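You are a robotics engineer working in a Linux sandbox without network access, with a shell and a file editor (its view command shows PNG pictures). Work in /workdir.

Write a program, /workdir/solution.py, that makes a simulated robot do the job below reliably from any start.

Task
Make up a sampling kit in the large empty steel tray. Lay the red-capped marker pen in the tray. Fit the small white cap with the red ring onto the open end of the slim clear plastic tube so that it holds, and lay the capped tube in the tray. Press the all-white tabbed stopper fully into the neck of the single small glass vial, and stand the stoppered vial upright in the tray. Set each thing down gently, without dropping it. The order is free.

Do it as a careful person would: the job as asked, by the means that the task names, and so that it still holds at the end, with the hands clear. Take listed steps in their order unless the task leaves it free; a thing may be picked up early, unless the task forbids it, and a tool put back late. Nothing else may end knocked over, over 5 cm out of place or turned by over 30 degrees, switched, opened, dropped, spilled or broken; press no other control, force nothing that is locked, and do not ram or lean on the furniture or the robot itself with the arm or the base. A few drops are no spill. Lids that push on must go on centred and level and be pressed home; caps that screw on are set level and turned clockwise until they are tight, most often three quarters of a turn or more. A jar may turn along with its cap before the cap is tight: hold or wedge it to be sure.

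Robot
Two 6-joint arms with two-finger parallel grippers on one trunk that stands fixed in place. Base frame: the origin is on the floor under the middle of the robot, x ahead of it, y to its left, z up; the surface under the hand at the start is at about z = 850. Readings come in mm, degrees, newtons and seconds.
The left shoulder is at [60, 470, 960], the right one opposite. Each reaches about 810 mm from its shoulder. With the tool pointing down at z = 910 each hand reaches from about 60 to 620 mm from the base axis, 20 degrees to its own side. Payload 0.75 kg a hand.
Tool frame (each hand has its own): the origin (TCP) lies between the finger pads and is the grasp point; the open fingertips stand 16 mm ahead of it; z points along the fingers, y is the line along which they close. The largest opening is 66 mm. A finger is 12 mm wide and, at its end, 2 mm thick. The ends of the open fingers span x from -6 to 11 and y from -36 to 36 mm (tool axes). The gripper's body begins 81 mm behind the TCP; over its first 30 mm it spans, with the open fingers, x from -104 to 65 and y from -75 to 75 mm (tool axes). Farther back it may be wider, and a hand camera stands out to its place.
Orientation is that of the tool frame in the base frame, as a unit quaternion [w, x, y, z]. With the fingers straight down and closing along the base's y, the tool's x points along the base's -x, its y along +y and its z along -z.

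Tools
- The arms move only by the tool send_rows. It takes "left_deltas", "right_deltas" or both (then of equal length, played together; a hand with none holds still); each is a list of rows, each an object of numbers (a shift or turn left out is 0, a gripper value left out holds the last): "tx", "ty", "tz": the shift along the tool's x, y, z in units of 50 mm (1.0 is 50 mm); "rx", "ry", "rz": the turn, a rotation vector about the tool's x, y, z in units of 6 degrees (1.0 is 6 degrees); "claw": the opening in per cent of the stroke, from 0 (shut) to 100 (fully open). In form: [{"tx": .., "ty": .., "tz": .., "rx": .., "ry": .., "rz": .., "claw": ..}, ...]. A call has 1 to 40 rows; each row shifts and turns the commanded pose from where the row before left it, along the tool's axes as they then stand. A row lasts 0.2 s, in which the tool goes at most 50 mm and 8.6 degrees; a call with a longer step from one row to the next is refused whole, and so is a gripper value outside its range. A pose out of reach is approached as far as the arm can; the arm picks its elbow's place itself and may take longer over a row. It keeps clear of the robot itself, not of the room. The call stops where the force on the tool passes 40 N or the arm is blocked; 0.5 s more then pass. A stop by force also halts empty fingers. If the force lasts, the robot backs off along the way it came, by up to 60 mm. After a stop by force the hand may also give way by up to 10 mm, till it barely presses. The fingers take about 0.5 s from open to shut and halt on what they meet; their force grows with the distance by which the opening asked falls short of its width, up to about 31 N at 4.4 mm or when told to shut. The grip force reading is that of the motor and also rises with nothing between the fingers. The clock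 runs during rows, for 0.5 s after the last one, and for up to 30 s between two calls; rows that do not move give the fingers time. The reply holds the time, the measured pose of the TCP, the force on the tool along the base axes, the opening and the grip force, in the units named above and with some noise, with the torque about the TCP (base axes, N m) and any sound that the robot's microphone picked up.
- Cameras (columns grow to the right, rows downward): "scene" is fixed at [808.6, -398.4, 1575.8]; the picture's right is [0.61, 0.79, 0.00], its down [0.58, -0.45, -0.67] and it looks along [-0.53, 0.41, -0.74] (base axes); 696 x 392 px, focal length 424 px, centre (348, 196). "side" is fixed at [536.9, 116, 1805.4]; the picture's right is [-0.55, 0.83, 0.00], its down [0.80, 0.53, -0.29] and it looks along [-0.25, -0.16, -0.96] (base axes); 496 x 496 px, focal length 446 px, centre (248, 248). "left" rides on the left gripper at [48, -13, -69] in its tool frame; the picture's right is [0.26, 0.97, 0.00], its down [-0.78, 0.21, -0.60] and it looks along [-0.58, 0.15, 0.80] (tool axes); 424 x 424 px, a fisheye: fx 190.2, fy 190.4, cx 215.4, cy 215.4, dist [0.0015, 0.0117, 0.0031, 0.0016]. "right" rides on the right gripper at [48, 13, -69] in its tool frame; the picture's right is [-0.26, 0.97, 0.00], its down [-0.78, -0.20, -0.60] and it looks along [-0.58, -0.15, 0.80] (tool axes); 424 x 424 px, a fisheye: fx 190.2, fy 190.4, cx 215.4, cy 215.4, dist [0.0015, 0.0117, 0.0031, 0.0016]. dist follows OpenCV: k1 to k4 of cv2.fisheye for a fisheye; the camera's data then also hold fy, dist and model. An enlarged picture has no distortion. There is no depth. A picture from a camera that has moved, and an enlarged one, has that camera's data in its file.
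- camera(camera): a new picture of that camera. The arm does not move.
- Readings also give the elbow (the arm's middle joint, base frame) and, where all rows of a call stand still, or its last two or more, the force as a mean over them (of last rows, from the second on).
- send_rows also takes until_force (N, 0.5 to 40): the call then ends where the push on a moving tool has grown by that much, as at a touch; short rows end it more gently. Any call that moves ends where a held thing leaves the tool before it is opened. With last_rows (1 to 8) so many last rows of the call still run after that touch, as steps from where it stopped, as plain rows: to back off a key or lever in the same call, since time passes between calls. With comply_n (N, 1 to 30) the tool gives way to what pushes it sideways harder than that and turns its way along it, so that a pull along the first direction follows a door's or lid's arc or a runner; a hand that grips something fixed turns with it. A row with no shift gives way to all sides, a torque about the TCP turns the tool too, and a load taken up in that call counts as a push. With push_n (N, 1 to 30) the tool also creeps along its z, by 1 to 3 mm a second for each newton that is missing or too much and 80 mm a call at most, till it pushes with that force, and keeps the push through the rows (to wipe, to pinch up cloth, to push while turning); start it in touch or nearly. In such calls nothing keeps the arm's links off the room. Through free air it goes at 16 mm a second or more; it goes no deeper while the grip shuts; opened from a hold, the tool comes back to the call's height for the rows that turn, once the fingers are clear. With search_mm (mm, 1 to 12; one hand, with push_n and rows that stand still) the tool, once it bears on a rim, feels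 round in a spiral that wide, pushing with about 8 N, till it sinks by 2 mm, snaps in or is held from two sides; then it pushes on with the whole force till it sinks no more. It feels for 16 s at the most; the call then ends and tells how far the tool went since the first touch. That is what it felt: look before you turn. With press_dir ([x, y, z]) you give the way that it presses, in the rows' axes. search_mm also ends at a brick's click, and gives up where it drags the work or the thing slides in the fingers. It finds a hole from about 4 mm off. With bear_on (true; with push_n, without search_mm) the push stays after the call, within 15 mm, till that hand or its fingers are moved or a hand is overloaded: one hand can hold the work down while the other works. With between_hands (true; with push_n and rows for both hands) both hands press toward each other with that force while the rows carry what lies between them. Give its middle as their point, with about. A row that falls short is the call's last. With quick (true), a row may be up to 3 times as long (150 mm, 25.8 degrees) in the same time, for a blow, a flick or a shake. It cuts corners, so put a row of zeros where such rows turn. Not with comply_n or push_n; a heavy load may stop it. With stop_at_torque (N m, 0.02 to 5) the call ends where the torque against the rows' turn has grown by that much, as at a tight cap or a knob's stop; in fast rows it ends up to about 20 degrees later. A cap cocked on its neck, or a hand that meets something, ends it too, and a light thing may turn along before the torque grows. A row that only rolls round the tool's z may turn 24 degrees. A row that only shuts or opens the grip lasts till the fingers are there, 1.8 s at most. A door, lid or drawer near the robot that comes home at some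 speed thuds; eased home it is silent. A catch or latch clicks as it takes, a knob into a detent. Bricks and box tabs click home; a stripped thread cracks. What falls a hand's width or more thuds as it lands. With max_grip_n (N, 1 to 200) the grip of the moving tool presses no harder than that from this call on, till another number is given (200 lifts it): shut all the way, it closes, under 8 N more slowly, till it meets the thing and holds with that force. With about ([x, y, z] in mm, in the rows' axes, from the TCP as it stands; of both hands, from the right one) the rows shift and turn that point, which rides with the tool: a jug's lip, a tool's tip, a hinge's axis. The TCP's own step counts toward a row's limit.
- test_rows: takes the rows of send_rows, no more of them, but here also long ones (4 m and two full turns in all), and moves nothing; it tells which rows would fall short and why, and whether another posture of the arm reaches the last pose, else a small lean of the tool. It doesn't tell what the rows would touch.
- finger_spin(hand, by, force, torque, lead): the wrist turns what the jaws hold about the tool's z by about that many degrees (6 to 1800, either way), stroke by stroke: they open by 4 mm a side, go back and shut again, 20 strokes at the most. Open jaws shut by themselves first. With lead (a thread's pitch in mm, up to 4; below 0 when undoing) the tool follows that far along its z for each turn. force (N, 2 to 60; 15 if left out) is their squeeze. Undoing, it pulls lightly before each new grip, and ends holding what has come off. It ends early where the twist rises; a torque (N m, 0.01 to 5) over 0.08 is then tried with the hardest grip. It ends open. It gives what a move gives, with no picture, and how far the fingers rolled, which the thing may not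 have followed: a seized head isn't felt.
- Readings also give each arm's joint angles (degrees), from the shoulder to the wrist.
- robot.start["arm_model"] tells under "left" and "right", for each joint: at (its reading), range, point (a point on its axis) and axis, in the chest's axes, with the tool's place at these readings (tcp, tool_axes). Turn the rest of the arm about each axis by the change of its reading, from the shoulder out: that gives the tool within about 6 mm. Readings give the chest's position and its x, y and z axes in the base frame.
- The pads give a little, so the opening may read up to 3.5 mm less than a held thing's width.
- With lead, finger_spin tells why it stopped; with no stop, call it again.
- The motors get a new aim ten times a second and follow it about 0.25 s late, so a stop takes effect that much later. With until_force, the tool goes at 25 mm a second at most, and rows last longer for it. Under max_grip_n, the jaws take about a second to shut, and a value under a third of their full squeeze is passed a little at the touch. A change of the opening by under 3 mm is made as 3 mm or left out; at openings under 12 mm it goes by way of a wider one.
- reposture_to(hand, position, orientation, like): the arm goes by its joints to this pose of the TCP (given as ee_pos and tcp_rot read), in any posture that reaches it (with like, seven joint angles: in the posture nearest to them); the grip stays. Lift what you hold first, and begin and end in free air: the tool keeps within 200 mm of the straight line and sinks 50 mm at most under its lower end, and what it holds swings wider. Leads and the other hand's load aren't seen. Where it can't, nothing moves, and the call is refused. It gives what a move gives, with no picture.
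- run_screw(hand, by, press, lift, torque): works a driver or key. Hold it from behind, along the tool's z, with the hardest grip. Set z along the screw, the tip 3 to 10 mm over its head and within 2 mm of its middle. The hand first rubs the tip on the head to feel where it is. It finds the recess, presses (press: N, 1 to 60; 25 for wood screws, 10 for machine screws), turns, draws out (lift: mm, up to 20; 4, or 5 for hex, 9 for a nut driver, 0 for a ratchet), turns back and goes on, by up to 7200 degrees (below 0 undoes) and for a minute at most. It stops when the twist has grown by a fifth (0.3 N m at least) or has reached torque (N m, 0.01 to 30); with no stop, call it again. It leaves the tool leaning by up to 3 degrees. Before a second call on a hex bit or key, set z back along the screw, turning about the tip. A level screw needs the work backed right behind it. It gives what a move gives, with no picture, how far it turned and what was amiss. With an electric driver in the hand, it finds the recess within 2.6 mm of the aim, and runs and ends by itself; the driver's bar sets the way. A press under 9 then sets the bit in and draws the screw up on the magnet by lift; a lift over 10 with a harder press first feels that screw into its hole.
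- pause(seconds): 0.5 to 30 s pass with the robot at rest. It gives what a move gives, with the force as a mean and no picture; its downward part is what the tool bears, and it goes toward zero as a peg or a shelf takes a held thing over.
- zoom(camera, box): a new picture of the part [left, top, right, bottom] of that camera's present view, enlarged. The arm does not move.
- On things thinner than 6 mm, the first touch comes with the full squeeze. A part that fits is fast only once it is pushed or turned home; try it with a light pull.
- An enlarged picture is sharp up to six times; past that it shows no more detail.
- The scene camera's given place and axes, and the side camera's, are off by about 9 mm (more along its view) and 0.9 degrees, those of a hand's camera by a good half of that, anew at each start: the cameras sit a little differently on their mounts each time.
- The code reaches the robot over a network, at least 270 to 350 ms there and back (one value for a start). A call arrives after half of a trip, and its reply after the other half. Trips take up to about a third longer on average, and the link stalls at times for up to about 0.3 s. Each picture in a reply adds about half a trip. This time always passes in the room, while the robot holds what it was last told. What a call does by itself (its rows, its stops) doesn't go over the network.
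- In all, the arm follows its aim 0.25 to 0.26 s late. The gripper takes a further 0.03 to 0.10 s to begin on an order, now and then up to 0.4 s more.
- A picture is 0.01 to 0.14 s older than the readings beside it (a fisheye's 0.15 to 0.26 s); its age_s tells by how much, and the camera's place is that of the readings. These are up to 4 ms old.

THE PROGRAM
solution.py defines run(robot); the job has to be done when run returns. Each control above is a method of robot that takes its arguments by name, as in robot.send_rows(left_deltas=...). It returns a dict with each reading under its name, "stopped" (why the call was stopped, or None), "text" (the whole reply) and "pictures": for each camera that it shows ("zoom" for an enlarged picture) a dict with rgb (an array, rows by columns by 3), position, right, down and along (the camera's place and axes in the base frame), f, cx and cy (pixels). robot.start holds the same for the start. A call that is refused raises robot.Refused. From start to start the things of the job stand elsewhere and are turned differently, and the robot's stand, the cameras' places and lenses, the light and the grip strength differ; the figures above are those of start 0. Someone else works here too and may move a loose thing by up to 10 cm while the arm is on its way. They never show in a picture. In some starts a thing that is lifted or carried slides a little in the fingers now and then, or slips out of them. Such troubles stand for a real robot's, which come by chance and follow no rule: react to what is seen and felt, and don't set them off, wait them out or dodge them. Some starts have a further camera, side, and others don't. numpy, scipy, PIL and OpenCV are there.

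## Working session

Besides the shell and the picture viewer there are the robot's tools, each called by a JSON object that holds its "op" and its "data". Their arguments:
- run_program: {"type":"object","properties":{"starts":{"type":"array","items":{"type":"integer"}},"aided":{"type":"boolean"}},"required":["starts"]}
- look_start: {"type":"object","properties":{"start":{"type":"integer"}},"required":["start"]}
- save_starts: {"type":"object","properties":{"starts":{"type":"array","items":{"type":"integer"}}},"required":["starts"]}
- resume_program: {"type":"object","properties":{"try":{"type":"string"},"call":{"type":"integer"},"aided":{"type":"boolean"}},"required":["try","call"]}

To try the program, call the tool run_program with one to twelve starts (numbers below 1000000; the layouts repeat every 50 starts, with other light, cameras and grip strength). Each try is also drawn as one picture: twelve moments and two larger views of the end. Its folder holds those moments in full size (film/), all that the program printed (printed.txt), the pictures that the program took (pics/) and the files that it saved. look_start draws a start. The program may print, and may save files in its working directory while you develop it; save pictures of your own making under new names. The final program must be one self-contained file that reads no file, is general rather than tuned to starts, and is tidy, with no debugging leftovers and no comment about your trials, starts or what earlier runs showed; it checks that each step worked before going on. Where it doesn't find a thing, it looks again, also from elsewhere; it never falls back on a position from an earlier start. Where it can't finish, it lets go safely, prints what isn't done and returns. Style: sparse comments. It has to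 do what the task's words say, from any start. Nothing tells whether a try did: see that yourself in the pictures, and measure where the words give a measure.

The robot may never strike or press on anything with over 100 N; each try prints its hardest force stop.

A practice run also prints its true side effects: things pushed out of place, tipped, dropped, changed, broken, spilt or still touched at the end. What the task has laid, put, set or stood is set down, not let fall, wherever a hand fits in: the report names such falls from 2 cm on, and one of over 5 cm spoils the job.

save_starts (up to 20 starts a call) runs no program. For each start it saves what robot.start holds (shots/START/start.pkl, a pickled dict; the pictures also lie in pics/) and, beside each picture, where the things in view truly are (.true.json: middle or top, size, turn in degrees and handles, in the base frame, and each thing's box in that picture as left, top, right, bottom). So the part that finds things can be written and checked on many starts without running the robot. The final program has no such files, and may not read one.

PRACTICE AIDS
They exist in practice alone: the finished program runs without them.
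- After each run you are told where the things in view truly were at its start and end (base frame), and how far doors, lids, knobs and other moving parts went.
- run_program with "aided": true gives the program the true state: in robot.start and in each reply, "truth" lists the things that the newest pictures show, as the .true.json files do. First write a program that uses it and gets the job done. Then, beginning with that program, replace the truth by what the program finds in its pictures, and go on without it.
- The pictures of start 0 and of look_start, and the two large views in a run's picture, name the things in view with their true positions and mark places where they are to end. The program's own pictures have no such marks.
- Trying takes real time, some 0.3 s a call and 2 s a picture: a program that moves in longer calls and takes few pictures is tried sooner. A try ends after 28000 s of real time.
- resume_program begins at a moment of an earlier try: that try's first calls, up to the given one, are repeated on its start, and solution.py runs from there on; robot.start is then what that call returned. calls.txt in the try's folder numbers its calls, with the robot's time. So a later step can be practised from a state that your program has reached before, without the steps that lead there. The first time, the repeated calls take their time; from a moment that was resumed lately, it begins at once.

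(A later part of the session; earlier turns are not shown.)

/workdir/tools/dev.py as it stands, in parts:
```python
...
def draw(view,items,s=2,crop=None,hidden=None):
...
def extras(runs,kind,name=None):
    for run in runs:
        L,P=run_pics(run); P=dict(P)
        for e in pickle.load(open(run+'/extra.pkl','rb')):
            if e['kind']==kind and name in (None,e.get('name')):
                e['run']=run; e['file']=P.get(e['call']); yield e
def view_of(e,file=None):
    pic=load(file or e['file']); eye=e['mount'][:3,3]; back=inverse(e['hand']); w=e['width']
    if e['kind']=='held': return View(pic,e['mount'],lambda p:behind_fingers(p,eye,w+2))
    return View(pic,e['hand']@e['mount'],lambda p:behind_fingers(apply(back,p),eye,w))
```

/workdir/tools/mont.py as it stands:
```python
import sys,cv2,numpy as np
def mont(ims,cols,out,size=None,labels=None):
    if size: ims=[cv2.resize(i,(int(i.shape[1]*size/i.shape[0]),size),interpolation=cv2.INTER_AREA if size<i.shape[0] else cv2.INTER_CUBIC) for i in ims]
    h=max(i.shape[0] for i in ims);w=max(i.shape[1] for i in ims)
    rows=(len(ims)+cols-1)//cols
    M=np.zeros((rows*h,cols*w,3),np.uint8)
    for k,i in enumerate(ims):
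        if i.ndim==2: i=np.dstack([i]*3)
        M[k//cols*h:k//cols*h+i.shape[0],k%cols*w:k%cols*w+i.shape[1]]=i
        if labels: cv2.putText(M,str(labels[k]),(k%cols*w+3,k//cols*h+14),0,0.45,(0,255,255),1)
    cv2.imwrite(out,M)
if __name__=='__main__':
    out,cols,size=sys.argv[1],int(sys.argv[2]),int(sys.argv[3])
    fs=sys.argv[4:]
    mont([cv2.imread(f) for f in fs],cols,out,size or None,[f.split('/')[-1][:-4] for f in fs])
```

{"op": "run_program", "data": {"starts": [16,21,22,23,24,25,26,27], "aided": true}}

```text
start 16: the program ran to its end; ended at 1114 s after 468 calls; force stops 0; side effects: none; picture: runs/035_start16/film.png
truly, at the start (base frame, mm): marker pen middle [409.0, 133.0, 859.0], turned -13.0 degrees; steel instrument tray top [458.0, -15.0, 851.0], turned -92.0 degrees; plastic reservoir tube middle [298.0, 22.0, 859.0], turned -91.0 degrees; white tabbed stopper middle [301.0, -226.0, 860.0], turned -34.0 degrees; vial neck top [487.0, -230.0, 882.0], turned -56.0 degrees; empty glass vial middle [487.0, -230.0, 872.0], turned -56.0 degrees; red-ringed cap middle [250.0, -100.0, 864.0], turned -90.0 degrees; steel instrument tray middle [458.0, -15.0, 861.0], turned -92.0 degrees; top drawer middle [471.0, -20.0, 693.0], slid to 0.0 (shut 0.0, open 455.0); lab balance tare button middle [691.0, 120.0, 911.0], slid to -0.0 (shut 0.0, open 2.0)
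truly, at the end (base frame, mm): marker pen middle [431.0, 0.0, 860.0], turned -99.0 degrees; steel instrument tray top [458.0, -15.0, 851.0], turned -92.0 degrees; plastic reservoir tube middle [469.0, -21.0, 861.0], turned -4.0 degrees; white tabbed stopper middle [431.0, -90.0, 894.0], turned -56.0 degrees; vial neck top [431.0, -90.0, 884.0], turned -23.0 degrees; empty glass vial middle [431.0, -90.0, 874.0], turned -23.0 degrees; red-ringed cap middle [465.0, -80.0, 862.0], turned 176.0 degrees
truly, parts that move: top drawer slides from 0 (shut) to 455 (open) mm: 0 at the start, 0 to 0 on the way, 0 at the end; lab balance tare button slides from 0 (shut) to 2 (open) mm: -0 at the start, -0 to -0 on the way, -0 at the end; lab balance side door slides from 0 (shut) to 108 (open) mm: 0 at the start, 0 to 0 on the way, 0 at the end
Starting over: the marker is not where it was.
The kit is made up.

start 21: the program ran to its end; ended at 1055 s after 446 calls; force stops 0; side effects: none; picture: runs/035_start21/film.png
truly, at the start (base frame, mm): marker pen middle [282.0, 325.0, 859.0], turned -133.0 degrees; steel instrument tray top [486.0, 88.0, 851.0], turned 51.0 degrees; plastic reservoir tube middle [298.0, 122.0, 859.0], turned -91.0 degrees; white tabbed stopper middle [234.0, -51.0, 860.0], turned -86.0 degrees; vial neck top [405.0, -174.0, 882.0], turned 20.0 degrees; empty glass vial middle [405.0, -174.0, 872.0], turned 20.0 degrees; red-ringed cap middle [250.0, 0.0, 864.0], turned -90.0 degrees; steel instrument tray middle [486.0, 88.0, 861.0], turned 51.0 degrees
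truly, at the end (base frame, mm): marker pen middle [468.0, 108.0, 860.0], turned -132.0 degrees; steel instrument tray top [486.0, 88.0, 851.0], turned 51.0 degrees; plastic reservoir tube middle [484.0, 53.0, 861.0], turned 140.0 degrees; white tabbed stopper middle [422.0, 33.0, 894.0], turned -58.0 degrees; vial neck top [422.0, 33.0, 884.0], turned 53.0 degrees; empty glass vial middle [422.0, 33.0, 874.0], turned 53.0 degrees; steel instrument tray middle [486.0, 88.0, 861.0], turned 51.0 degrees; red-ringed cap middle [522.0, 98.0, 862.0], turned -41.0 degrees
truly, parts that move: lab balance tare button slides from 0 (shut) to 2 (open) mm: -0 at the start, -0 to -0 on the way, -0 at the end; lab balance side door slides from 0 (shut) to 108 (open) mm: 0 at the start, 0 to 0 on the way, 0 at the end; front carton flap turns from 0 (shut) to 180 (open) degrees: 104 at the start, 104 to 104 on the way, 104 at the end; back carton flap turns from 0 (shut) to 180 (open) degrees: 104 at the start, 104 to 104 on the way, 104 at the end
The kit is made up.

start 22: the program ran to its end; ended at 1156 s after 481 calls; force stops 0; side effects: none; picture: runs/035_start22/film.png
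truly, at the start (base frame, mm): marker pen middle [506.0, 141.0, 859.0], turned 11.0 degrees; steel instrument tray top [433.0, -194.0, 851.0], turned -180.0 degrees; plastic reservoir tube middle [298.0, 22.0, 859.0], turned -91.0 degrees; white tabbed stopper middle [352.0, -296.0, 860.0], turned 146.0 degrees; vial neck top [220.0, -178.0, 882.0], turned -118.0 degrees; empty glass vial middle [220.0, -178.0, 872.0], turned -118.0 degrees; red-ringed cap middle [250.0, -100.0, 864.0], turned -90.0 degrees; steel instrument tray middle [433.0, -194.0, 861.0], turned -180.0 degrees; lab balance tare button middle [691.0, 120.0, 911.0], slid to -0.0 (shut 0.0, open 2.0)
truly, at the end (base frame, mm): marker pen middle [427.0, -173.0, 860.0], turned -179.0 degrees; steel instrument tray top [433.0, -194.0, 851.0], turned -180.0 degrees; plastic reservoir tube middle [440.0, -217.0, 861.0], turned 91.0 degrees; white tabbed stopper middle [361.0, -209.0, 894.0], turned 148.0 degrees; vial neck top [361.0, -209.0, 884.0], turned -130.0 degrees; empty glass vial middle [361.0, -209.0, 874.0], turned -130.0 degrees; steel instrument tray middle [433.0, -194.0, 861.0], turned -180.0 degrees; red-ringed cap middle [499.0, -216.0, 862.0], turned -86.0 degrees
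truly, parts that move: lab balance tare button slides from 0 (shut) to 2 (open) mm: -0 at the start, -0 to -0 on the way, -0 at the end; second drawer slides from 0 (shut) to 455 (open) mm: 0 at the start, 0 to 0 on the way, 0 at the end; front carton flap turns from 0 (shut) to 180 (open) degrees: 104 at the start, 104 to 104 on the way, 104 at the end; back carton flap turns from 0 (shut) to 180 (open) degrees: 104 at the start, 104 to 104 on the way, 104 at the end; lab balance side door slides from 0 (shut) to 108 (open) mm: 0 at the start, 0 to 0 on the way, 0 at the end; third drawer slides from 0 (shut) to 455 (open) mm: 0 at the start, 0 to 0 on the way, 0 at the end
The kit is made up.

start 23: the program ran to its end; ended at 1167 s after 477 calls; force stops 0; side effects: none; picture: runs/035_start23/film.png
truly, at the start (base frame, mm): marker pen middle [392.0, 281.0, 859.0], turned -165.0 degrees; steel instrument tray top [510.0, 63.0, 851.0], turned 136.0 degrees; plastic reservoir tube middle [298.0, 122.0, 859.0], turned -91.0 degrees; white tabbed stopper middle [209.0, -192.0, 860.0], turned 164.0 degrees; vial neck top [400.0, -187.0, 882.0], turned 135.0 degrees; empty glass vial middle [400.0, -187.0, 872.0], turned 135.0 degrees; red-ringed cap middle [250.0, 0.0, 864.0], turned -90.0 degrees; steel instrument tray middle [510.0, 63.0, 861.0], turned 136.0 degrees; lab balance tare button middle [691.0, 220.0, 911.0], slid to -0.0 (shut 0.0, open 2.0)
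truly, at the end (base frame, mm): marker pen middle [503.0, 38.0, 860.0], turned 134.0 degrees; steel instrument tray top [510.0, 63.0, 851.0], turned 136.0 degrees; plastic reservoir tube middle [521.0, 98.0, 861.0], turned -123.0 degrees; white tabbed stopper middle [440.0, 102.0, 894.0], turned -173.0 degrees; vial neck top [440.0, 103.0, 884.0], turned -167.0 degrees; empty glass vial middle [440.0, 103.0, 874.0], turned -167.0 degrees; red-ringed cap middle [471.0, 131.0, 862.0], turned 57.0 degrees
truly, parts that move: lab balance tare button slides from 0 (shut) to 2 (open) mm: -0 at the start, -0 to -0 on the way, -0 at the end; lab balance side door slides from 0 (shut) to 108 (open) mm: 0 at the start, 0 to 0 on the way, 0 at the end; front carton flap turns from 0 (shut) to 180 (open) degrees: 104 at the start, 104 to 104 on the way, 104 at the end; back carton flap turns from 0 (shut) to 180 (open) degrees: 104 at the start, 104 to 104 on the way, 104 at the end
The kit is made up.

start 24: the program ran to its end; ended at 1914 s after 773 calls; force stops 0; side effects: none; picture: runs/035_start24/film.png
truly, at the start (base frame, mm): marker pen middle [473.0, 155.0, 859.0], turned -119.0 degrees; steel instrument tray top [504.0, -137.0, 851.0], turned 95.0 degrees; plastic reservoir tube middle [298.0, 22.0, 859.0], turned -91.0 degrees; white tabbed stopper middle [283.0, -296.0, 860.0], turned -154.0 degrees; vial neck top [366.0, -277.0, 882.0], turned -5.0 degrees; empty glass vial middle [366.0, -277.0, 872.0], turned -5.0 degrees; red-ringed cap middle [250.0, -100.0, 864.0], turned -90.0 degrees; front carton flap middle [747.0, -460.0, 1168.0], turned to 104.0 degrees (shut 0.0, open 180.0); steel instrument tray middle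 [504.0, -137.0, 861.0], turned 95.0 degrees; tall carton middle [780.0, -460.0, 1004.0], turned -90.0 degrees; paper sachet middle [727.0, -626.0, 857.0], turned 0.0 degrees
truly, at the end (base frame, mm): marker pen middle [531.0, -136.0, 860.0], turned 89.0 degrees; steel instrument tray top [504.0, -137.0, 851.0], turned 95.0 degrees; plastic reservoir tube middle [281.0, 20.0, 859.0], turned -81.0 degrees; white tabbed stopper middle [283.0, -296.0, 860.0], turned -154.0 degrees; vial neck top [366.0, -277.0, 882.0], turned -5.0 degrees; empty glass vial middle [366.0, -277.0, 872.0], turned -5.0 degrees; red-ringed cap middle [328.0, 281.0, 864.0], turned -15.0 degrees; lab balance tare button middle [691.0, 120.0, 911.0], slid to -0.0 (shut 0.0, open 2.0)
truly, parts that move: front carton flap turns from 0 (shut) to 180 (open) degrees: 104 at the start, 104 to 104 on the way, 104 at the end; lab balance tare button slides from 0 (shut) to 2 (open) mm: -0 at the start, -0 to -0 on the way, -0 at the end; lab balance side door slides from 0 (shut) to 108 (open) mm: 0 at the start, 0 to 0 on the way, 0 at the end; back carton flap turns from 0 (shut) to 180 (open) degrees: 104 at the start, 104 to 104 on the way, 104 at the end; second drawer slides from 0 (shut) to 455 (open) mm: 0 at the start, 0 to 0 on the way, 0 at the end
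Starting over: the marker did not touch down where it should.
Starting over: the marker did not touch down where it should.
Starting over: the marker did not touch down where it should.
Starting over: the tube is not where it was.
Starting over: the tube is not where it was.
Starting over: the tube is not where it was.
Starting over: the tube is not where it was.
Starting over: the tube is not where it was.
Not done: cap the tube; lay the tube in the tray; put the stopper in the vial; press the stopper home; stand the vial in the tray

start 25: the program ran to its end; ended at 396 s after 133 calls; force stops 0; side effects: none; picture: runs/035_start25/film.png
truly, at the start (base frame, mm): marker pen middle [432.0, 96.0, 859.0], turned 42.0 degrees; steel instrument tray top [534.0, -107.0, 851.0], turned -76.0 degrees; plastic reservoir tube middle [298.0, 72.0, 859.0], turned -91.0 degrees; white tabbed stopper middle [277.0, -197.0, 860.0], turned -67.0 degrees; vial neck top [286.0, -301.0, 882.0], turned 146.0 degrees; empty glass vial middle [286.0, -301.0, 872.0], turned 146.0 degrees; red-ringed cap middle [250.0, -50.0, 864.0], turned -90.0 degrees; steel instrument tray middle [534.0, -107.0, 861.0], turned -76.0 degrees; lab balance tare button middle [691.0, 170.0, 911.0], slid to -0.0 (shut 0.0, open 2.0)
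truly, at the end (base frame, mm): marker pen middle [337.0, 277.0, 859.0], turned 179.0 degrees; steel instrument tray top [534.0, -107.0, 851.0], turned -76.0 degrees; plastic reservoir tube middle [298.0, 72.0, 859.0], turned -91.0 degrees; white tabbed stopper middle [277.0, -197.0, 860.0], turned -67.0 degrees; vial neck top [286.0, -301.0, 882.0], turned 146.0 degrees; empty glass vial middle [286.0, -301.0, 872.0], turned 146.0 degrees; red-ringed cap middle [250.0, -50.0, 864.0], turned -90.0 degrees; lab balance tare button middle [691.0, 170.0, 911.0], slid to -0.0 (shut 0.0, open 2.0); steel instrument tray middle [534.0, -107.0, 861.0], turned -76.0 degrees
truly, parts that move: lab balance tare button slides from 0 (shut) to 2 (open) mm: -0 at the start, -0 to -0 on the way, -0 at the end; lab balance side door slides from 0 (shut) to 108 (open) mm: 0 at the start, 0 to 0 on the way, 0 at the end; front carton flap turns from 0 (shut) to 180 (open) degrees: 104 at the start, 104 to 104 on the way, 104 at the end; back carton flap turns from 0 (shut) to 180 (open) degrees: 104 at the start, 104 to 104 on the way, 104 at the end
Starting over: no way to move the marker.
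Starting over: no way to move the marker.
Starting over: no way to move the marker.
Starting over: no way to move the marker.
Starting over: no way to move the marker.
Starting over: no way to move the marker.
Starting over: no way to move the marker.
Starting over: no way to move the marker.
Not done: lay the marker in the tray; cap the tube; lay the tube in the tray; put the stopper in the vial; press the stopper home; stand the vial in the tray

start 26: the program ran to its end; ended at 1360 s after 600 calls; force stops 1, the hardest at 40 N; side effects: none; picture: runs/035_start26/film.png
truly, at the start (base frame, mm): marker pen middle [249.0, 275.0, 859.0], turned -147.0 degrees; steel instrument tray top [517.0, 68.0, 851.0], turned 178.0 degrees; plastic reservoir tube middle [298.0, 122.0, 859.0], turned -91.0 degrees; white tabbed stopper middle [217.0, -68.0, 860.0], turned -66.0 degrees; vial neck top [355.0, -201.0, 882.0], turned -27.0 degrees; empty glass vial middle [355.0, -201.0, 872.0], turned -27.0 degrees; red-ringed cap middle [250.0, 0.0, 864.0], turned -90.0 degrees; steel instrument tray middle [517.0, 68.0, 861.0], turned 178.0 degrees
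truly, at the end (base frame, mm): marker pen middle [526.0, 90.0, 860.0], turned -1.0 degrees; steel instrument tray top [517.0, 68.0, 851.0], turned 178.0 degrees; plastic reservoir tube middle [508.0, 50.0, 861.0], turned -92.0 degrees; white tabbed stopper middle [439.0, 92.0, 894.0], turned 7.0 degrees; vial neck top [439.0, 92.0, 884.0], turned 60.0 degrees; empty glass vial middle [439.0, 92.0, 874.0], turned 60.0 degrees; red-ringed cap middle [449.0, 52.0, 862.0], turned -93.0 degrees
truly, parts that move: lab balance tare button slides from 0 (shut) to 2 (open) mm: -0 at the start, -0 to -0 on the way, -0 at the end; lab balance side door slides from 0 (shut) to 108 (open) mm: 0 at the start, 0 to 0 on the way, 0 at the end
Starting over: the right arm pushed too hard.
The kit is made up.

start 27: the program ran to its end; ended at 533 s after 189 calls; force stops 0; side effects: none; picture: runs/035_start27/film.png
truly, at the start (base frame, mm): marker pen middle [481.0, 96.0, 859.0], turned -159.0 degrees; steel instrument tray top [500.0, -173.0, 851.0], turned 150.0 degrees; plastic reservoir tube middle [298.0, 22.0, 859.0], turned -91.0 degrees; white tabbed stopper middle [314.0, -235.0, 860.0], turned -9.0 degrees; vial neck top [298.0, -112.0, 882.0], turned 173.0 degrees; empty glass vial middle [298.0, -112.0, 872.0], turned 173.0 degrees; red-ringed cap middle [250.0, -100.0, 864.0], turned -90.0 degrees; steel instrument tray middle [500.0, -173.0, 861.0], turned 150.0 degrees; front carton flap middle [747.0, -460.0, 1168.0], turned to 104.0 degrees (shut 0.0, open 180.0); lab balance tare button middle [691.0, 120.0, 911.0], slid to -0.0 (shut 0.0, open 2.0); tall carton middle [780.0, -460.0, 1004.0], turned -90.0 degrees
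truly, at the end (base frame, mm): marker pen middle [378.0, 276.0, 859.0], turned 179.0 degrees; steel instrument tray top [500.0, -173.0, 851.0], turned 150.0 degrees; plastic reservoir tube middle [298.0, 22.0, 859.0], turned -91.0 degrees; white tabbed stopper middle [314.0, -235.0, 860.0], turned -9.0 degrees; vial neck top [237.0, -170.0, 882.0], turned 174.0 degrees; empty glass vial middle [237.0, -170.0, 872.0], turned 174.0 degrees; red-ringed cap middle [250.0, -100.0, 864.0], turned -90.0 degrees; lab balance tare button middle [691.0, 120.0, 911.0], slid to -0.0 (shut 0.0, open 2.0); steel instrument tray middle [500.0, -173.0, 861.0], turned 150.0 degrees
truly, parts that move: front carton flap turns from 0 (shut) to 180 (open) degrees: 104 at the start, 104 to 104 on the way, 104 at the end; lab balance tare button slides from 0 (shut) to 2 (open) mm: -0 at the start, -0 to -0 on the way, -0 at the end; lab balance side door slides from 0 (shut) to 108 (open) mm: 0 at the start, 0 to 0 on the way, 0 at the end
Starting over: no way to move the marker.
Starting over: no way to move the marker.
Starting over: no way to move the marker.
Starting over: no way to move the marker.
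Starting over: no way to move the marker.
Starting over: no way to move the marker.
Starting over: no way to move the marker.
Starting over: no way to move the marker.
Not done: lay the marker in the tray; cap the tube; lay the tube in the tray; put the stopper in the vial; press the stopper home; stand the vial in the tray
```

```bash
cd /workdir; sed -n '/STEP/,$p' runs/035_start25/diag.txt | cut -c1-170 | head -16; echo; sed -n '/STEP/,$p' runs/035_start27/diag.txt | cut -c1-170 | head -18; echo; sed -n '/STEP/,$p' runs/035_start24/diag.txt | grep -v -E "\(48\)|\(rec|tray \(96" | cut -c1-170 | head -70; grep -h -E "cal |fingers" runs/035_start2[457]/diag.txt | cut -c1-150
```

```text
#84 t285 STEP ['lay the marker in the tray']
#84 t285 CHECKPOINT 0
#84 t285 plan marker 5.5 left [427. 102. 853.] tilt 0 -> [352.  20. 854.] tilt 0 False
#89 t306 look l marker (10) 0.86 moved [ 1.  -1.5  0.4] err [-4.3  4.7 -0.7] tilt 90.1/0
#92 t311 look l marker (5) 0.86 moved [-0.7  0.6 -0. ] err [-5.   5.3 -0.7] tilt 90.2/0
#99 t324 held l marker w15.6 far0.76 0.76 moved [ 0.2  0.1 -1. ] [ 0.2 -0.2 -0. ] err [-3.5  4.8 -1.4] tilt 90.3/2  
#99 t324 plan marker inf left False -> [505. -82. 852.] tilt 0 True
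#99 t324 TROUBLE no way to move the marker
#101 t330 plan marker inf left False -> [ 367. -177.  851.] tilt 0 True
#101 t330 TROUBLE no way to move the marker
#103 t334 plan marker inf left False -> [ 409. -188.  851.] tilt 0 True
#103 t334 TROUBLE no way to move the marker
#105 t337 plan marker inf left False -> [ 409. -133.  851.] tilt 0 True
#105 t337 TROUBLE no way to move the marker
#107 t341 plan marker inf left False -> [ 399. -229.  851.] tilt 0 True
#107 t341 TROUBLE no way to move the marker

#124 t396 STEP ['lay the marker in the tray']
#124 t396 CHECKPOINT 0
#124 t396 plan marker 3.4 left [441.  84. 853.] tilt 15 -> [316. -41. 855.] tilt 15 False
#128 t410 look l marker (10) 0.79 moved [-0.1 -0.3  0.5] err [-4.   1.9 -1. ] tilt 89.7/0
#132 t417 look l marker (5) 0.75 moved [ 0.6 -0.   0. ] err [-3.5  1.9 -1. ] tilt 89.8/0
#137 t426 held l marker w19.0 far0.69 0.69 moved [ 0.1 -0.5 -0.7] [-0.3  0.2 -1. ] err [-4.   1.7  0.1] tilt 89.7/0  
#137 t426 plan marker inf left False -> [ 512. -179.  853.] tilt 15 True
#137 t426 TROUBLE no way to move the marker
#139 t433 plan marker inf left False -> [403.  21. 852.] tilt 15 True
#139 t433 TROUBLE no way to move the marker
#141 t437 plan marker inf left False -> [438. 238. 852.] tilt 15 True
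#141 t437 TROUBLE no way to move the marker
#143 t440 plan marker inf left False -> [329. 235. 852.] tilt 15 True
#143 t440 TROUBLE no way to move the marker
#145 t444 plan marker inf left False -> [ 345. -331.  852.] tilt 15 True
#145 t444 TROUBLE no way to move the marker
#147 t448 plan marker inf left False -> [457. 135. 852.] tilt 15 True
#147 t448 TROUBLE no way to move the marker

#89 t308 STEP ['lay the marker in the tray']
#89 t308 CHECKPOINT 0
#89 t308 plan marker 2.6 left [475. 152. 855.] tilt 0 -> [332.  32. 854.] tilt 0 False
#95 t334 look l marker (10) 0.82 moved [-0.9  0.1 -1.2] err [ 0.9 -3.2 -0.2] tilt 90.0/0
#98 t339 look l marker (5) 0.81 moved [ 0.1 -0.1  0. ] err [ 1.  -3.3 -0.2] tilt 90.0/0
#103 t349 held l marker w15.4 far0.77 0.77 moved [ 0.1 -0.1 -0.2] [ 0.3  0.3 -0.2] err [ 0.7 -3.2 -0.7] tilt 89.8/1  
#103 t349 plan marker 2.4 left False -> [323.  41. 854.] tilt 1 False
#107 t365 held l marker w15.4 far0.75 0.75 moved [0.1 0.1 0. ] [ 0.4 -0.3 -0.2] err [-2.  -0.8 -0.7] tilt 90.1/1  
#130 t411 sink l 5 left 22.9 n 19 miss [-0.73 -0.33] max 1.1 push 6.2 [ 2.7  2.4 25. ]
#130 t411 TROUBLE the marker did not touch down where it should
#132 t413 plan marker 0.4 left False -> [346. 197. 854.] tilt 1 True
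#135 t419 held l marker w15.4 far0.76 0.77 moved [-0.   0.  -2.5] [  0.3 -12.3  -0.3] err [ 0.4 -2.  -0.5] tilt 101.8/12  
#150 t450 sink l 5 left 12.5 n 14 miss [0.3  0.05] max 1.1 push 5.3 [-3.4  3.9 10.9]
#153 t454 look l marker (12) 0.86 moved [ 0.1  0.  -0.7] err [ 0.3 -1.8 -0.2] tilt 90.0/0
#181 t522 search tube
#198 t575 plan marker 2.3 left [346. 196. 854.] tilt 0 -> [326.  36. 854.] tilt 0 False
#204 t598 look l marker (10) 0.87 moved [0.1 0.2 0.1] err [ 0.2 -1.8  0.1] tilt 90.0/0
#206 t601 look l marker (5) 0.85 moved [-0.2 -0.1  0. ] err [ 0.1 -1.9  0.1] tilt 90.0/0
#212 t612 held l marker w15.6 far0.73 0.74 moved [-0.3  0.1 -0.2] [ 0.2  0.3 -0.3] err [ 0.  -1.4 -0.3] tilt 89.7/2  
#212 t612 plan marker 2.3 left False -> [326.  38. 854.] tilt 0 False
#215 t623 held l marker w15.4 far0.73 0.73 moved [-0.  -0.1 -0.1] [ 0.6 -0.1 -0. ] err [-1.9 -0.6 -0.4] tilt 90.1/1  
#239 t670 sink l 5 left 22.1 n 20 miss [-0.81 -1.  ] max 1.3 push 5.3 [-0.9  7.  24.3]
#239 t670 TROUBLE the marker did not touch down where it should
#241 t673 plan marker 0.1 left False -> [401. 215. 854.] tilt 1 True
#244 t680 held l marker w15.4 far0.79 0.79 moved [-0.1 -0.1 -3.4] [  0.5 -12.8  -0.4] err [ 0.9 -2.4 -0.5] tilt 101.5/12  
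#260 t712 sink l 5 left 13.0 n 15 miss [-0.12 -0.33] max 0.4 push 7.4 [-2.   2.4 14. ]
#263 t717 look l marker (12) 0.82 moved [ 2.   2.2 -1.1] err [ 0.4 -2.4 -0.1] tilt 90.0/18
#291 t783 search tube
#308 t836 plan marker 2.4 left [403. 217. 854.] tilt 0 -> [340.  38. 854.] tilt 0 False
#314 t859 look l marker (10) 0.82 moved [-0.1  0.5 -0. ] err [ 0.2 -2.2 -0.2] tilt 90.0/18
#316 t862 look l marker (5) 0.82 moved [ 0.2 -0.3 -0. ] err [ 0.4 -2.5 -0.2] tilt 90.0/18
#320 t869 held l marker w15.4 far0.74 0.74 moved [ 0.1 -0.  -0.6] [ 0.3  0.  -0.4] err [ 0.  -2.2  0.1] tilt 89.5/14  
#320 t869 plan marker 2.1 left False -> [302.  36. 854.] tilt 0 False
#323 t880 held l marker w15.4 far0.69 0.69 moved [0.  0.1 0.1] [ 0.3  0.  -0. ] err [-1.6 -0.5 -0.6] tilt 89.7/13  kept
#344 t922 sink l 5 left 21.5 n 17 miss [-0.56 -0.23] max 0.8 push 5.5 [-0.8 11.6 27. ]
#344 t922 TROUBLE the marker did not touch down where it should
#346 t924 plan marker 0.0 left False -> [337. 194. 854.] tilt 0 True
#349 t931 held l marker w15.4 far0.72 0.71 moved [ 0.1  0.1 -4.6] [  0.4 -13.6  -0.4] err [ 0.2 -1.4  0.6] tilt 102.8/22  
#362 t958 sink l 5 left 14.2 n 12 miss [-0.07  0.02] max 0.3 push 5.8 [-7.4  7.   9.3]
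#365 t962 look l marker (12) 0.80 moved [ 0.1 -0.3 -2.3] err [ 0.5 -1.2  0.1] tilt 90.0/18
#393 t1026 plan marker 3.2 left [336. 194. 854.] tilt 0 -> [327. 102. 854.] tilt 0 False
#399 t1049 look l marker (10) 0.82 moved [-0.2 -0.1  0.3] err [-0.1 -1.  -0.1] tilt 90.0/18
#402 t1054 look l marker (5) 0.81 moved [ 0.4 -0.5  0. ] err [ 0.4 -1.4 -0.1] tilt 90.0/18
#406 t1061 held l marker w15.4 far0.70 0.70 moved [-0.   0.1 -0.2] [ 0.   0.3 -0.2] err [ 0.5 -1.4 -0.4] tilt 89.5/17  
#406 t1061 plan marker 2.3 left False -> [345.  36. 854.] tilt 0 False
#409 t1072 held l marker w15.4 far0.70 0.70 moved [-0.  -0.  -0.1] [ 0.3 -0.1  0. ] err [-2.  -0.9 -0.4] tilt 89.9/17  kept
#430 t1114 sink l 5 left 11.2 n 20 miss [0.06 0.67] max 1.4 push 5.2 [ 2.7 -3.7 11.5]
#433 t1118 look l marker (12) 0.82 moved [ 0.2 -0.   0.5] err [-1.8 -1.1 -0.3] tilt 90.0/18
#433 t1118 plan marker 1.3 right [343.  16. 854.] tilt 15 -> [ 526. -159.  856.] tilt 15 True
#439 t1137 look r marker (10) 0.77 moved [-0.9 -0.8 -1.3] err [-2.7 -1.9 -1.7] tilt 89.9/18
#441 t1140 look r marker (5) 0.74 moved [-0.9 -1.2 -0. ] err [-3.6 -3.1 -1.7] tilt 90.1/18
#446 t1150 held r marker w15.4 far0.71 0.71 moved [-1.4 -0.2  0.8] [ 0.3 -0.3  0.1] err [-2.9 -2.2 -1.1] tilt 90.5/19  
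#446 t1150 plan marker 0.6 right False -> [ 526. -160.  857.] tilt 15 True
#451 t1162 held r marker w15.4 far0.69 0.69 moved [-0.2 -0.1  0.3] [ 0.1 -0.2 -0. ] err [-3.1 -1.1  0.6] tilt 89.7/17  kept
#472 t1206 sink r 5 left 11.0 n 20 miss [-0.45 -0.7 ] max 1.0 push 5.2 [ 7.1  4.4 13.1]
#475 t1210 look r marker (12) 0.74 moved [ 0.3 -0.1 -0.3] err [-4.  -2.6 -1. ] tilt 89.8/18
#475 t1210 STEP ['cap the tube']
#475 t1210 CHECKPOINT 1
#475 t1210 plan tube 2.6 right [ 183. -392.  856.] tilt 1 -> [328. -38. 855.] tilt 1 False
#475 t1210 plan cap 0.0 right [ 248. -102.  865.] tilt 0 -> [ 329. -137.  964.] tilt 0 True
#475 t1210 plan tube 1.3 right [ 183. -369.  857.] tilt 14 -> [302.  74. 931.] tilt 75 True
#475 t1210 plan cap 1.6 left [ 248. -103.  865.] tilt 24 -> [296. 126. 964.] tilt 24 True
#475 t1210 plan tube 2.9 right [ 183. -392.  856.] tilt 1 -> [306. -37. 855.] tilt 1 False
#480 t1226 look r tube (10) 0.54 moved [ -1.3 -19.3  -6.9] err [ -99.6 -436.9   -5.3] tilt 89.0/89
#482 t1230 look r tube (5) 0.40 moved [-0.  -0.7 -0. ] err [ -99.6 -437.6   -5.3] tilt 89.0/89
#482 t1230 TROUBLE the tube is not where it was
#508 t1284 plan tube 3.6 right [ 181. -422.  854.] tilt 16 -> [354.  42. 855.] tilt 16 False
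#508 t1284 plan cap 0.0 right [ 248. -101.  866.] tilt 0 -> [ 304. -121.  964.] tilt 0 True
#508 t1284 plan tube 1.3 right [ 182. -400.  854.] tilt 14 -> [302.  91. 931.] tilt 75 True
#508 t1284 plan cap 1.5 left [ 249. -102.  866.] tilt 24 -> [302. 108. 964.] tilt 24 True
#3 t2 fingers left 0.96 [0.72 1.63 8.49]
#4 t2 fingers right 0.73 [-5.66  0.43 -1.79]
#48 t180 cal True 14 [0.9 1.  0.8 1.1 1.7 1.1 1.  1.1 1.4 1.1 1.2 1.8 1.5 1.3] [-25.42 -18.76  -0.81]
#3 t2 fingers left 0.93 [ 4.14  2.44 12.51]
#4 t2 fingers right 0.98 [-3.86  0.88  3.02]
#50 t181 cal True 14 [1.5 1.1 1.8 1.5 1.2 1.8 1.4 2.4 1.5 2.8 2.4 6.4 1.9 1.9] [-17.45   9.18   1.18]
#3 t2 fingers left 0.95 [-6.89  3.24 -0.97]
#4 t2 fingers right 0.80 [ 8.24 -4.47  1.12]
#50 t182 cal True 14 [1.  0.9 2.4 1.4 1.2 1.4 1.1 1.9 1.2 1.2 1.6 1.1 1.2 1.5] [-11.74  16.8   -0.1 ]
```

```bash
cd /workdir; grep -E "tube" runs/035_start24/diag.txt | grep -v plan | head -24 | cut -c1-150; cd tools; cat > t28.py <<'E'
from dev import *
run='../runs/035_start24'
E=[e for e in extras([run],'look','tube') if e['args'][0]=='rec'][:6]
ims=[]
for e in E:
    v=view_of(e); ims.append(cv2.resize(draw(v,[(globals()[e['shape']],e['place'])],s=1.5),(600,600))); print(e['call'],e['shape'],e['score'],e['place'][:3,3])
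cv2.imwrite('../v/a.png',np.vstack([np.hstack(ims[i:i+3]) for i in range(0,6,3)]))
E
python3 t28.py
```

```text
#76 t269 search tube
#80 t290 look r tube (48) 0.44 moved [ 53.5 -13.1  -0.3] err [ 373.5 -388.2    0.3] tilt 89.0/89
#81 t290 look r tube (rec:.39:.36) 0.39 moved [-0.1 -0.2 -0. ] err [ 373.4 -388.4    0.3] tilt 89.0/89
#84 t301 look r tube (48) 0.55 moved [-36.8  29.2   0.1] err [-109.1 -415.7    0.7] tilt 89.0/89
#85 t301 look r tube (rec:.49:.40) 0.49 moved [ 0.3 -0.4  0.7] err [-108.8 -416.1    1.4] tilt 89.0/89
#88 t308 look r tube (48) 0.76 moved [-37.7 -55.7   4.7] err [-110.  -509.6    5.3] tilt 89.0/89
#89 t308 look r tube (rec:.50:.41) 0.50 moved [-0.4  1.  -3.5] err [-110.4 -508.6    1.8] tilt 89.0/89
#180 t522 look r tube (48) 0.51 moved [-13.8  35.5  -1.5] err [-124.2 -470.    -0.7] tilt 89.0/89
#181 t522 look r tube (rec:.39:.41) 0.39 moved [0.1 0.5 0.1] err [-124.  -469.5   -0.7] tilt 89.0/89
#181 t522 search tube
#193 t563 look r tube (48) 0.35 moved [10.5 -6.2  2.7] err [ 330.6 -378.8    2.3] tilt 89.0/89
#194 t563 look r tube (rec:.30:.34) 0.30 moved [-0.5 -2.5 -1.4] err [ 330.2 -380.8    0.9] tilt 89.0/89
#197 t575 look r tube (48) 0.55 moved [-35.2 -10.8  -0.5] err [-109.4 -405.7   -0.9] tilt 89.1/89
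#198 t575 look r tube (rec:.50:.46) 0.50 moved [ 0.3 -0.4  0.7] err [-109.1 -406.1   -0.2] tilt 89.1/89
#290 t783 look r tube (48) 0.45 moved [-6.  -3.1 -0.5] err [-115.  -411.3    0.3] tilt 89.0/89
#291 t783 look r tube (rec:.42:.34) 0.42 moved [ 0.1  0.5 -0.1] err [-114.9 -410.8    0.2] tilt 88.9/89
#291 t783 search tube
#303 t824 look r tube (48) 0.44 moved [ 53.3 -12.7   0.8] err [ 371.8 -386.8    1.4] tilt 89.0/89
#304 t824 look r tube (rec:.38:.37) 0.38 moved [-0.5  0.1  0.1] err [ 371.3 -386.7    1.5] tilt 89.0/89
#307 t836 look r tube (48) 0.59 moved [-36.9  -8.4   0.2] err [-109.5 -405.2    0.8] tilt 89.0/89
#308 t836 look r tube (rec:.52:.43) 0.52 moved [ 0.1 -0.1  0.5] err [-109.4 -405.3    1.4] tilt 89.1/89
#392 t1026 look r tube (48) 0.45 moved [-6.3 -6.8 -2.3] err [-109.6 -412.1   -2. ] tilt 89.0/89
#393 t1026 look r tube (rec:.48:.38) 0.48 moved [ 0.4 -6.5  2.5] err [-109.3 -418.6    0.5] tilt 89.0/89
#475 t1210 STEP ['cap the tube']
81 TUBE 0.392585536622765 [ 619.6  -361.89  860.25]
85 TUBE 0.48651485105121406 [ 190.13 -342.08  861.31]
89 TUBE 0.5034998475815504 [ 186.76 -538.58  861.72]
181 TUBE 0.3921170594683204 [ 172.91 -502.49  860.27]
194 TUBE 0.30156300362103977 [ 576.38 -357.06  861.81]
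198 TUBE 0.500827460508709 [ 189.59 -335.15  860.62]
```

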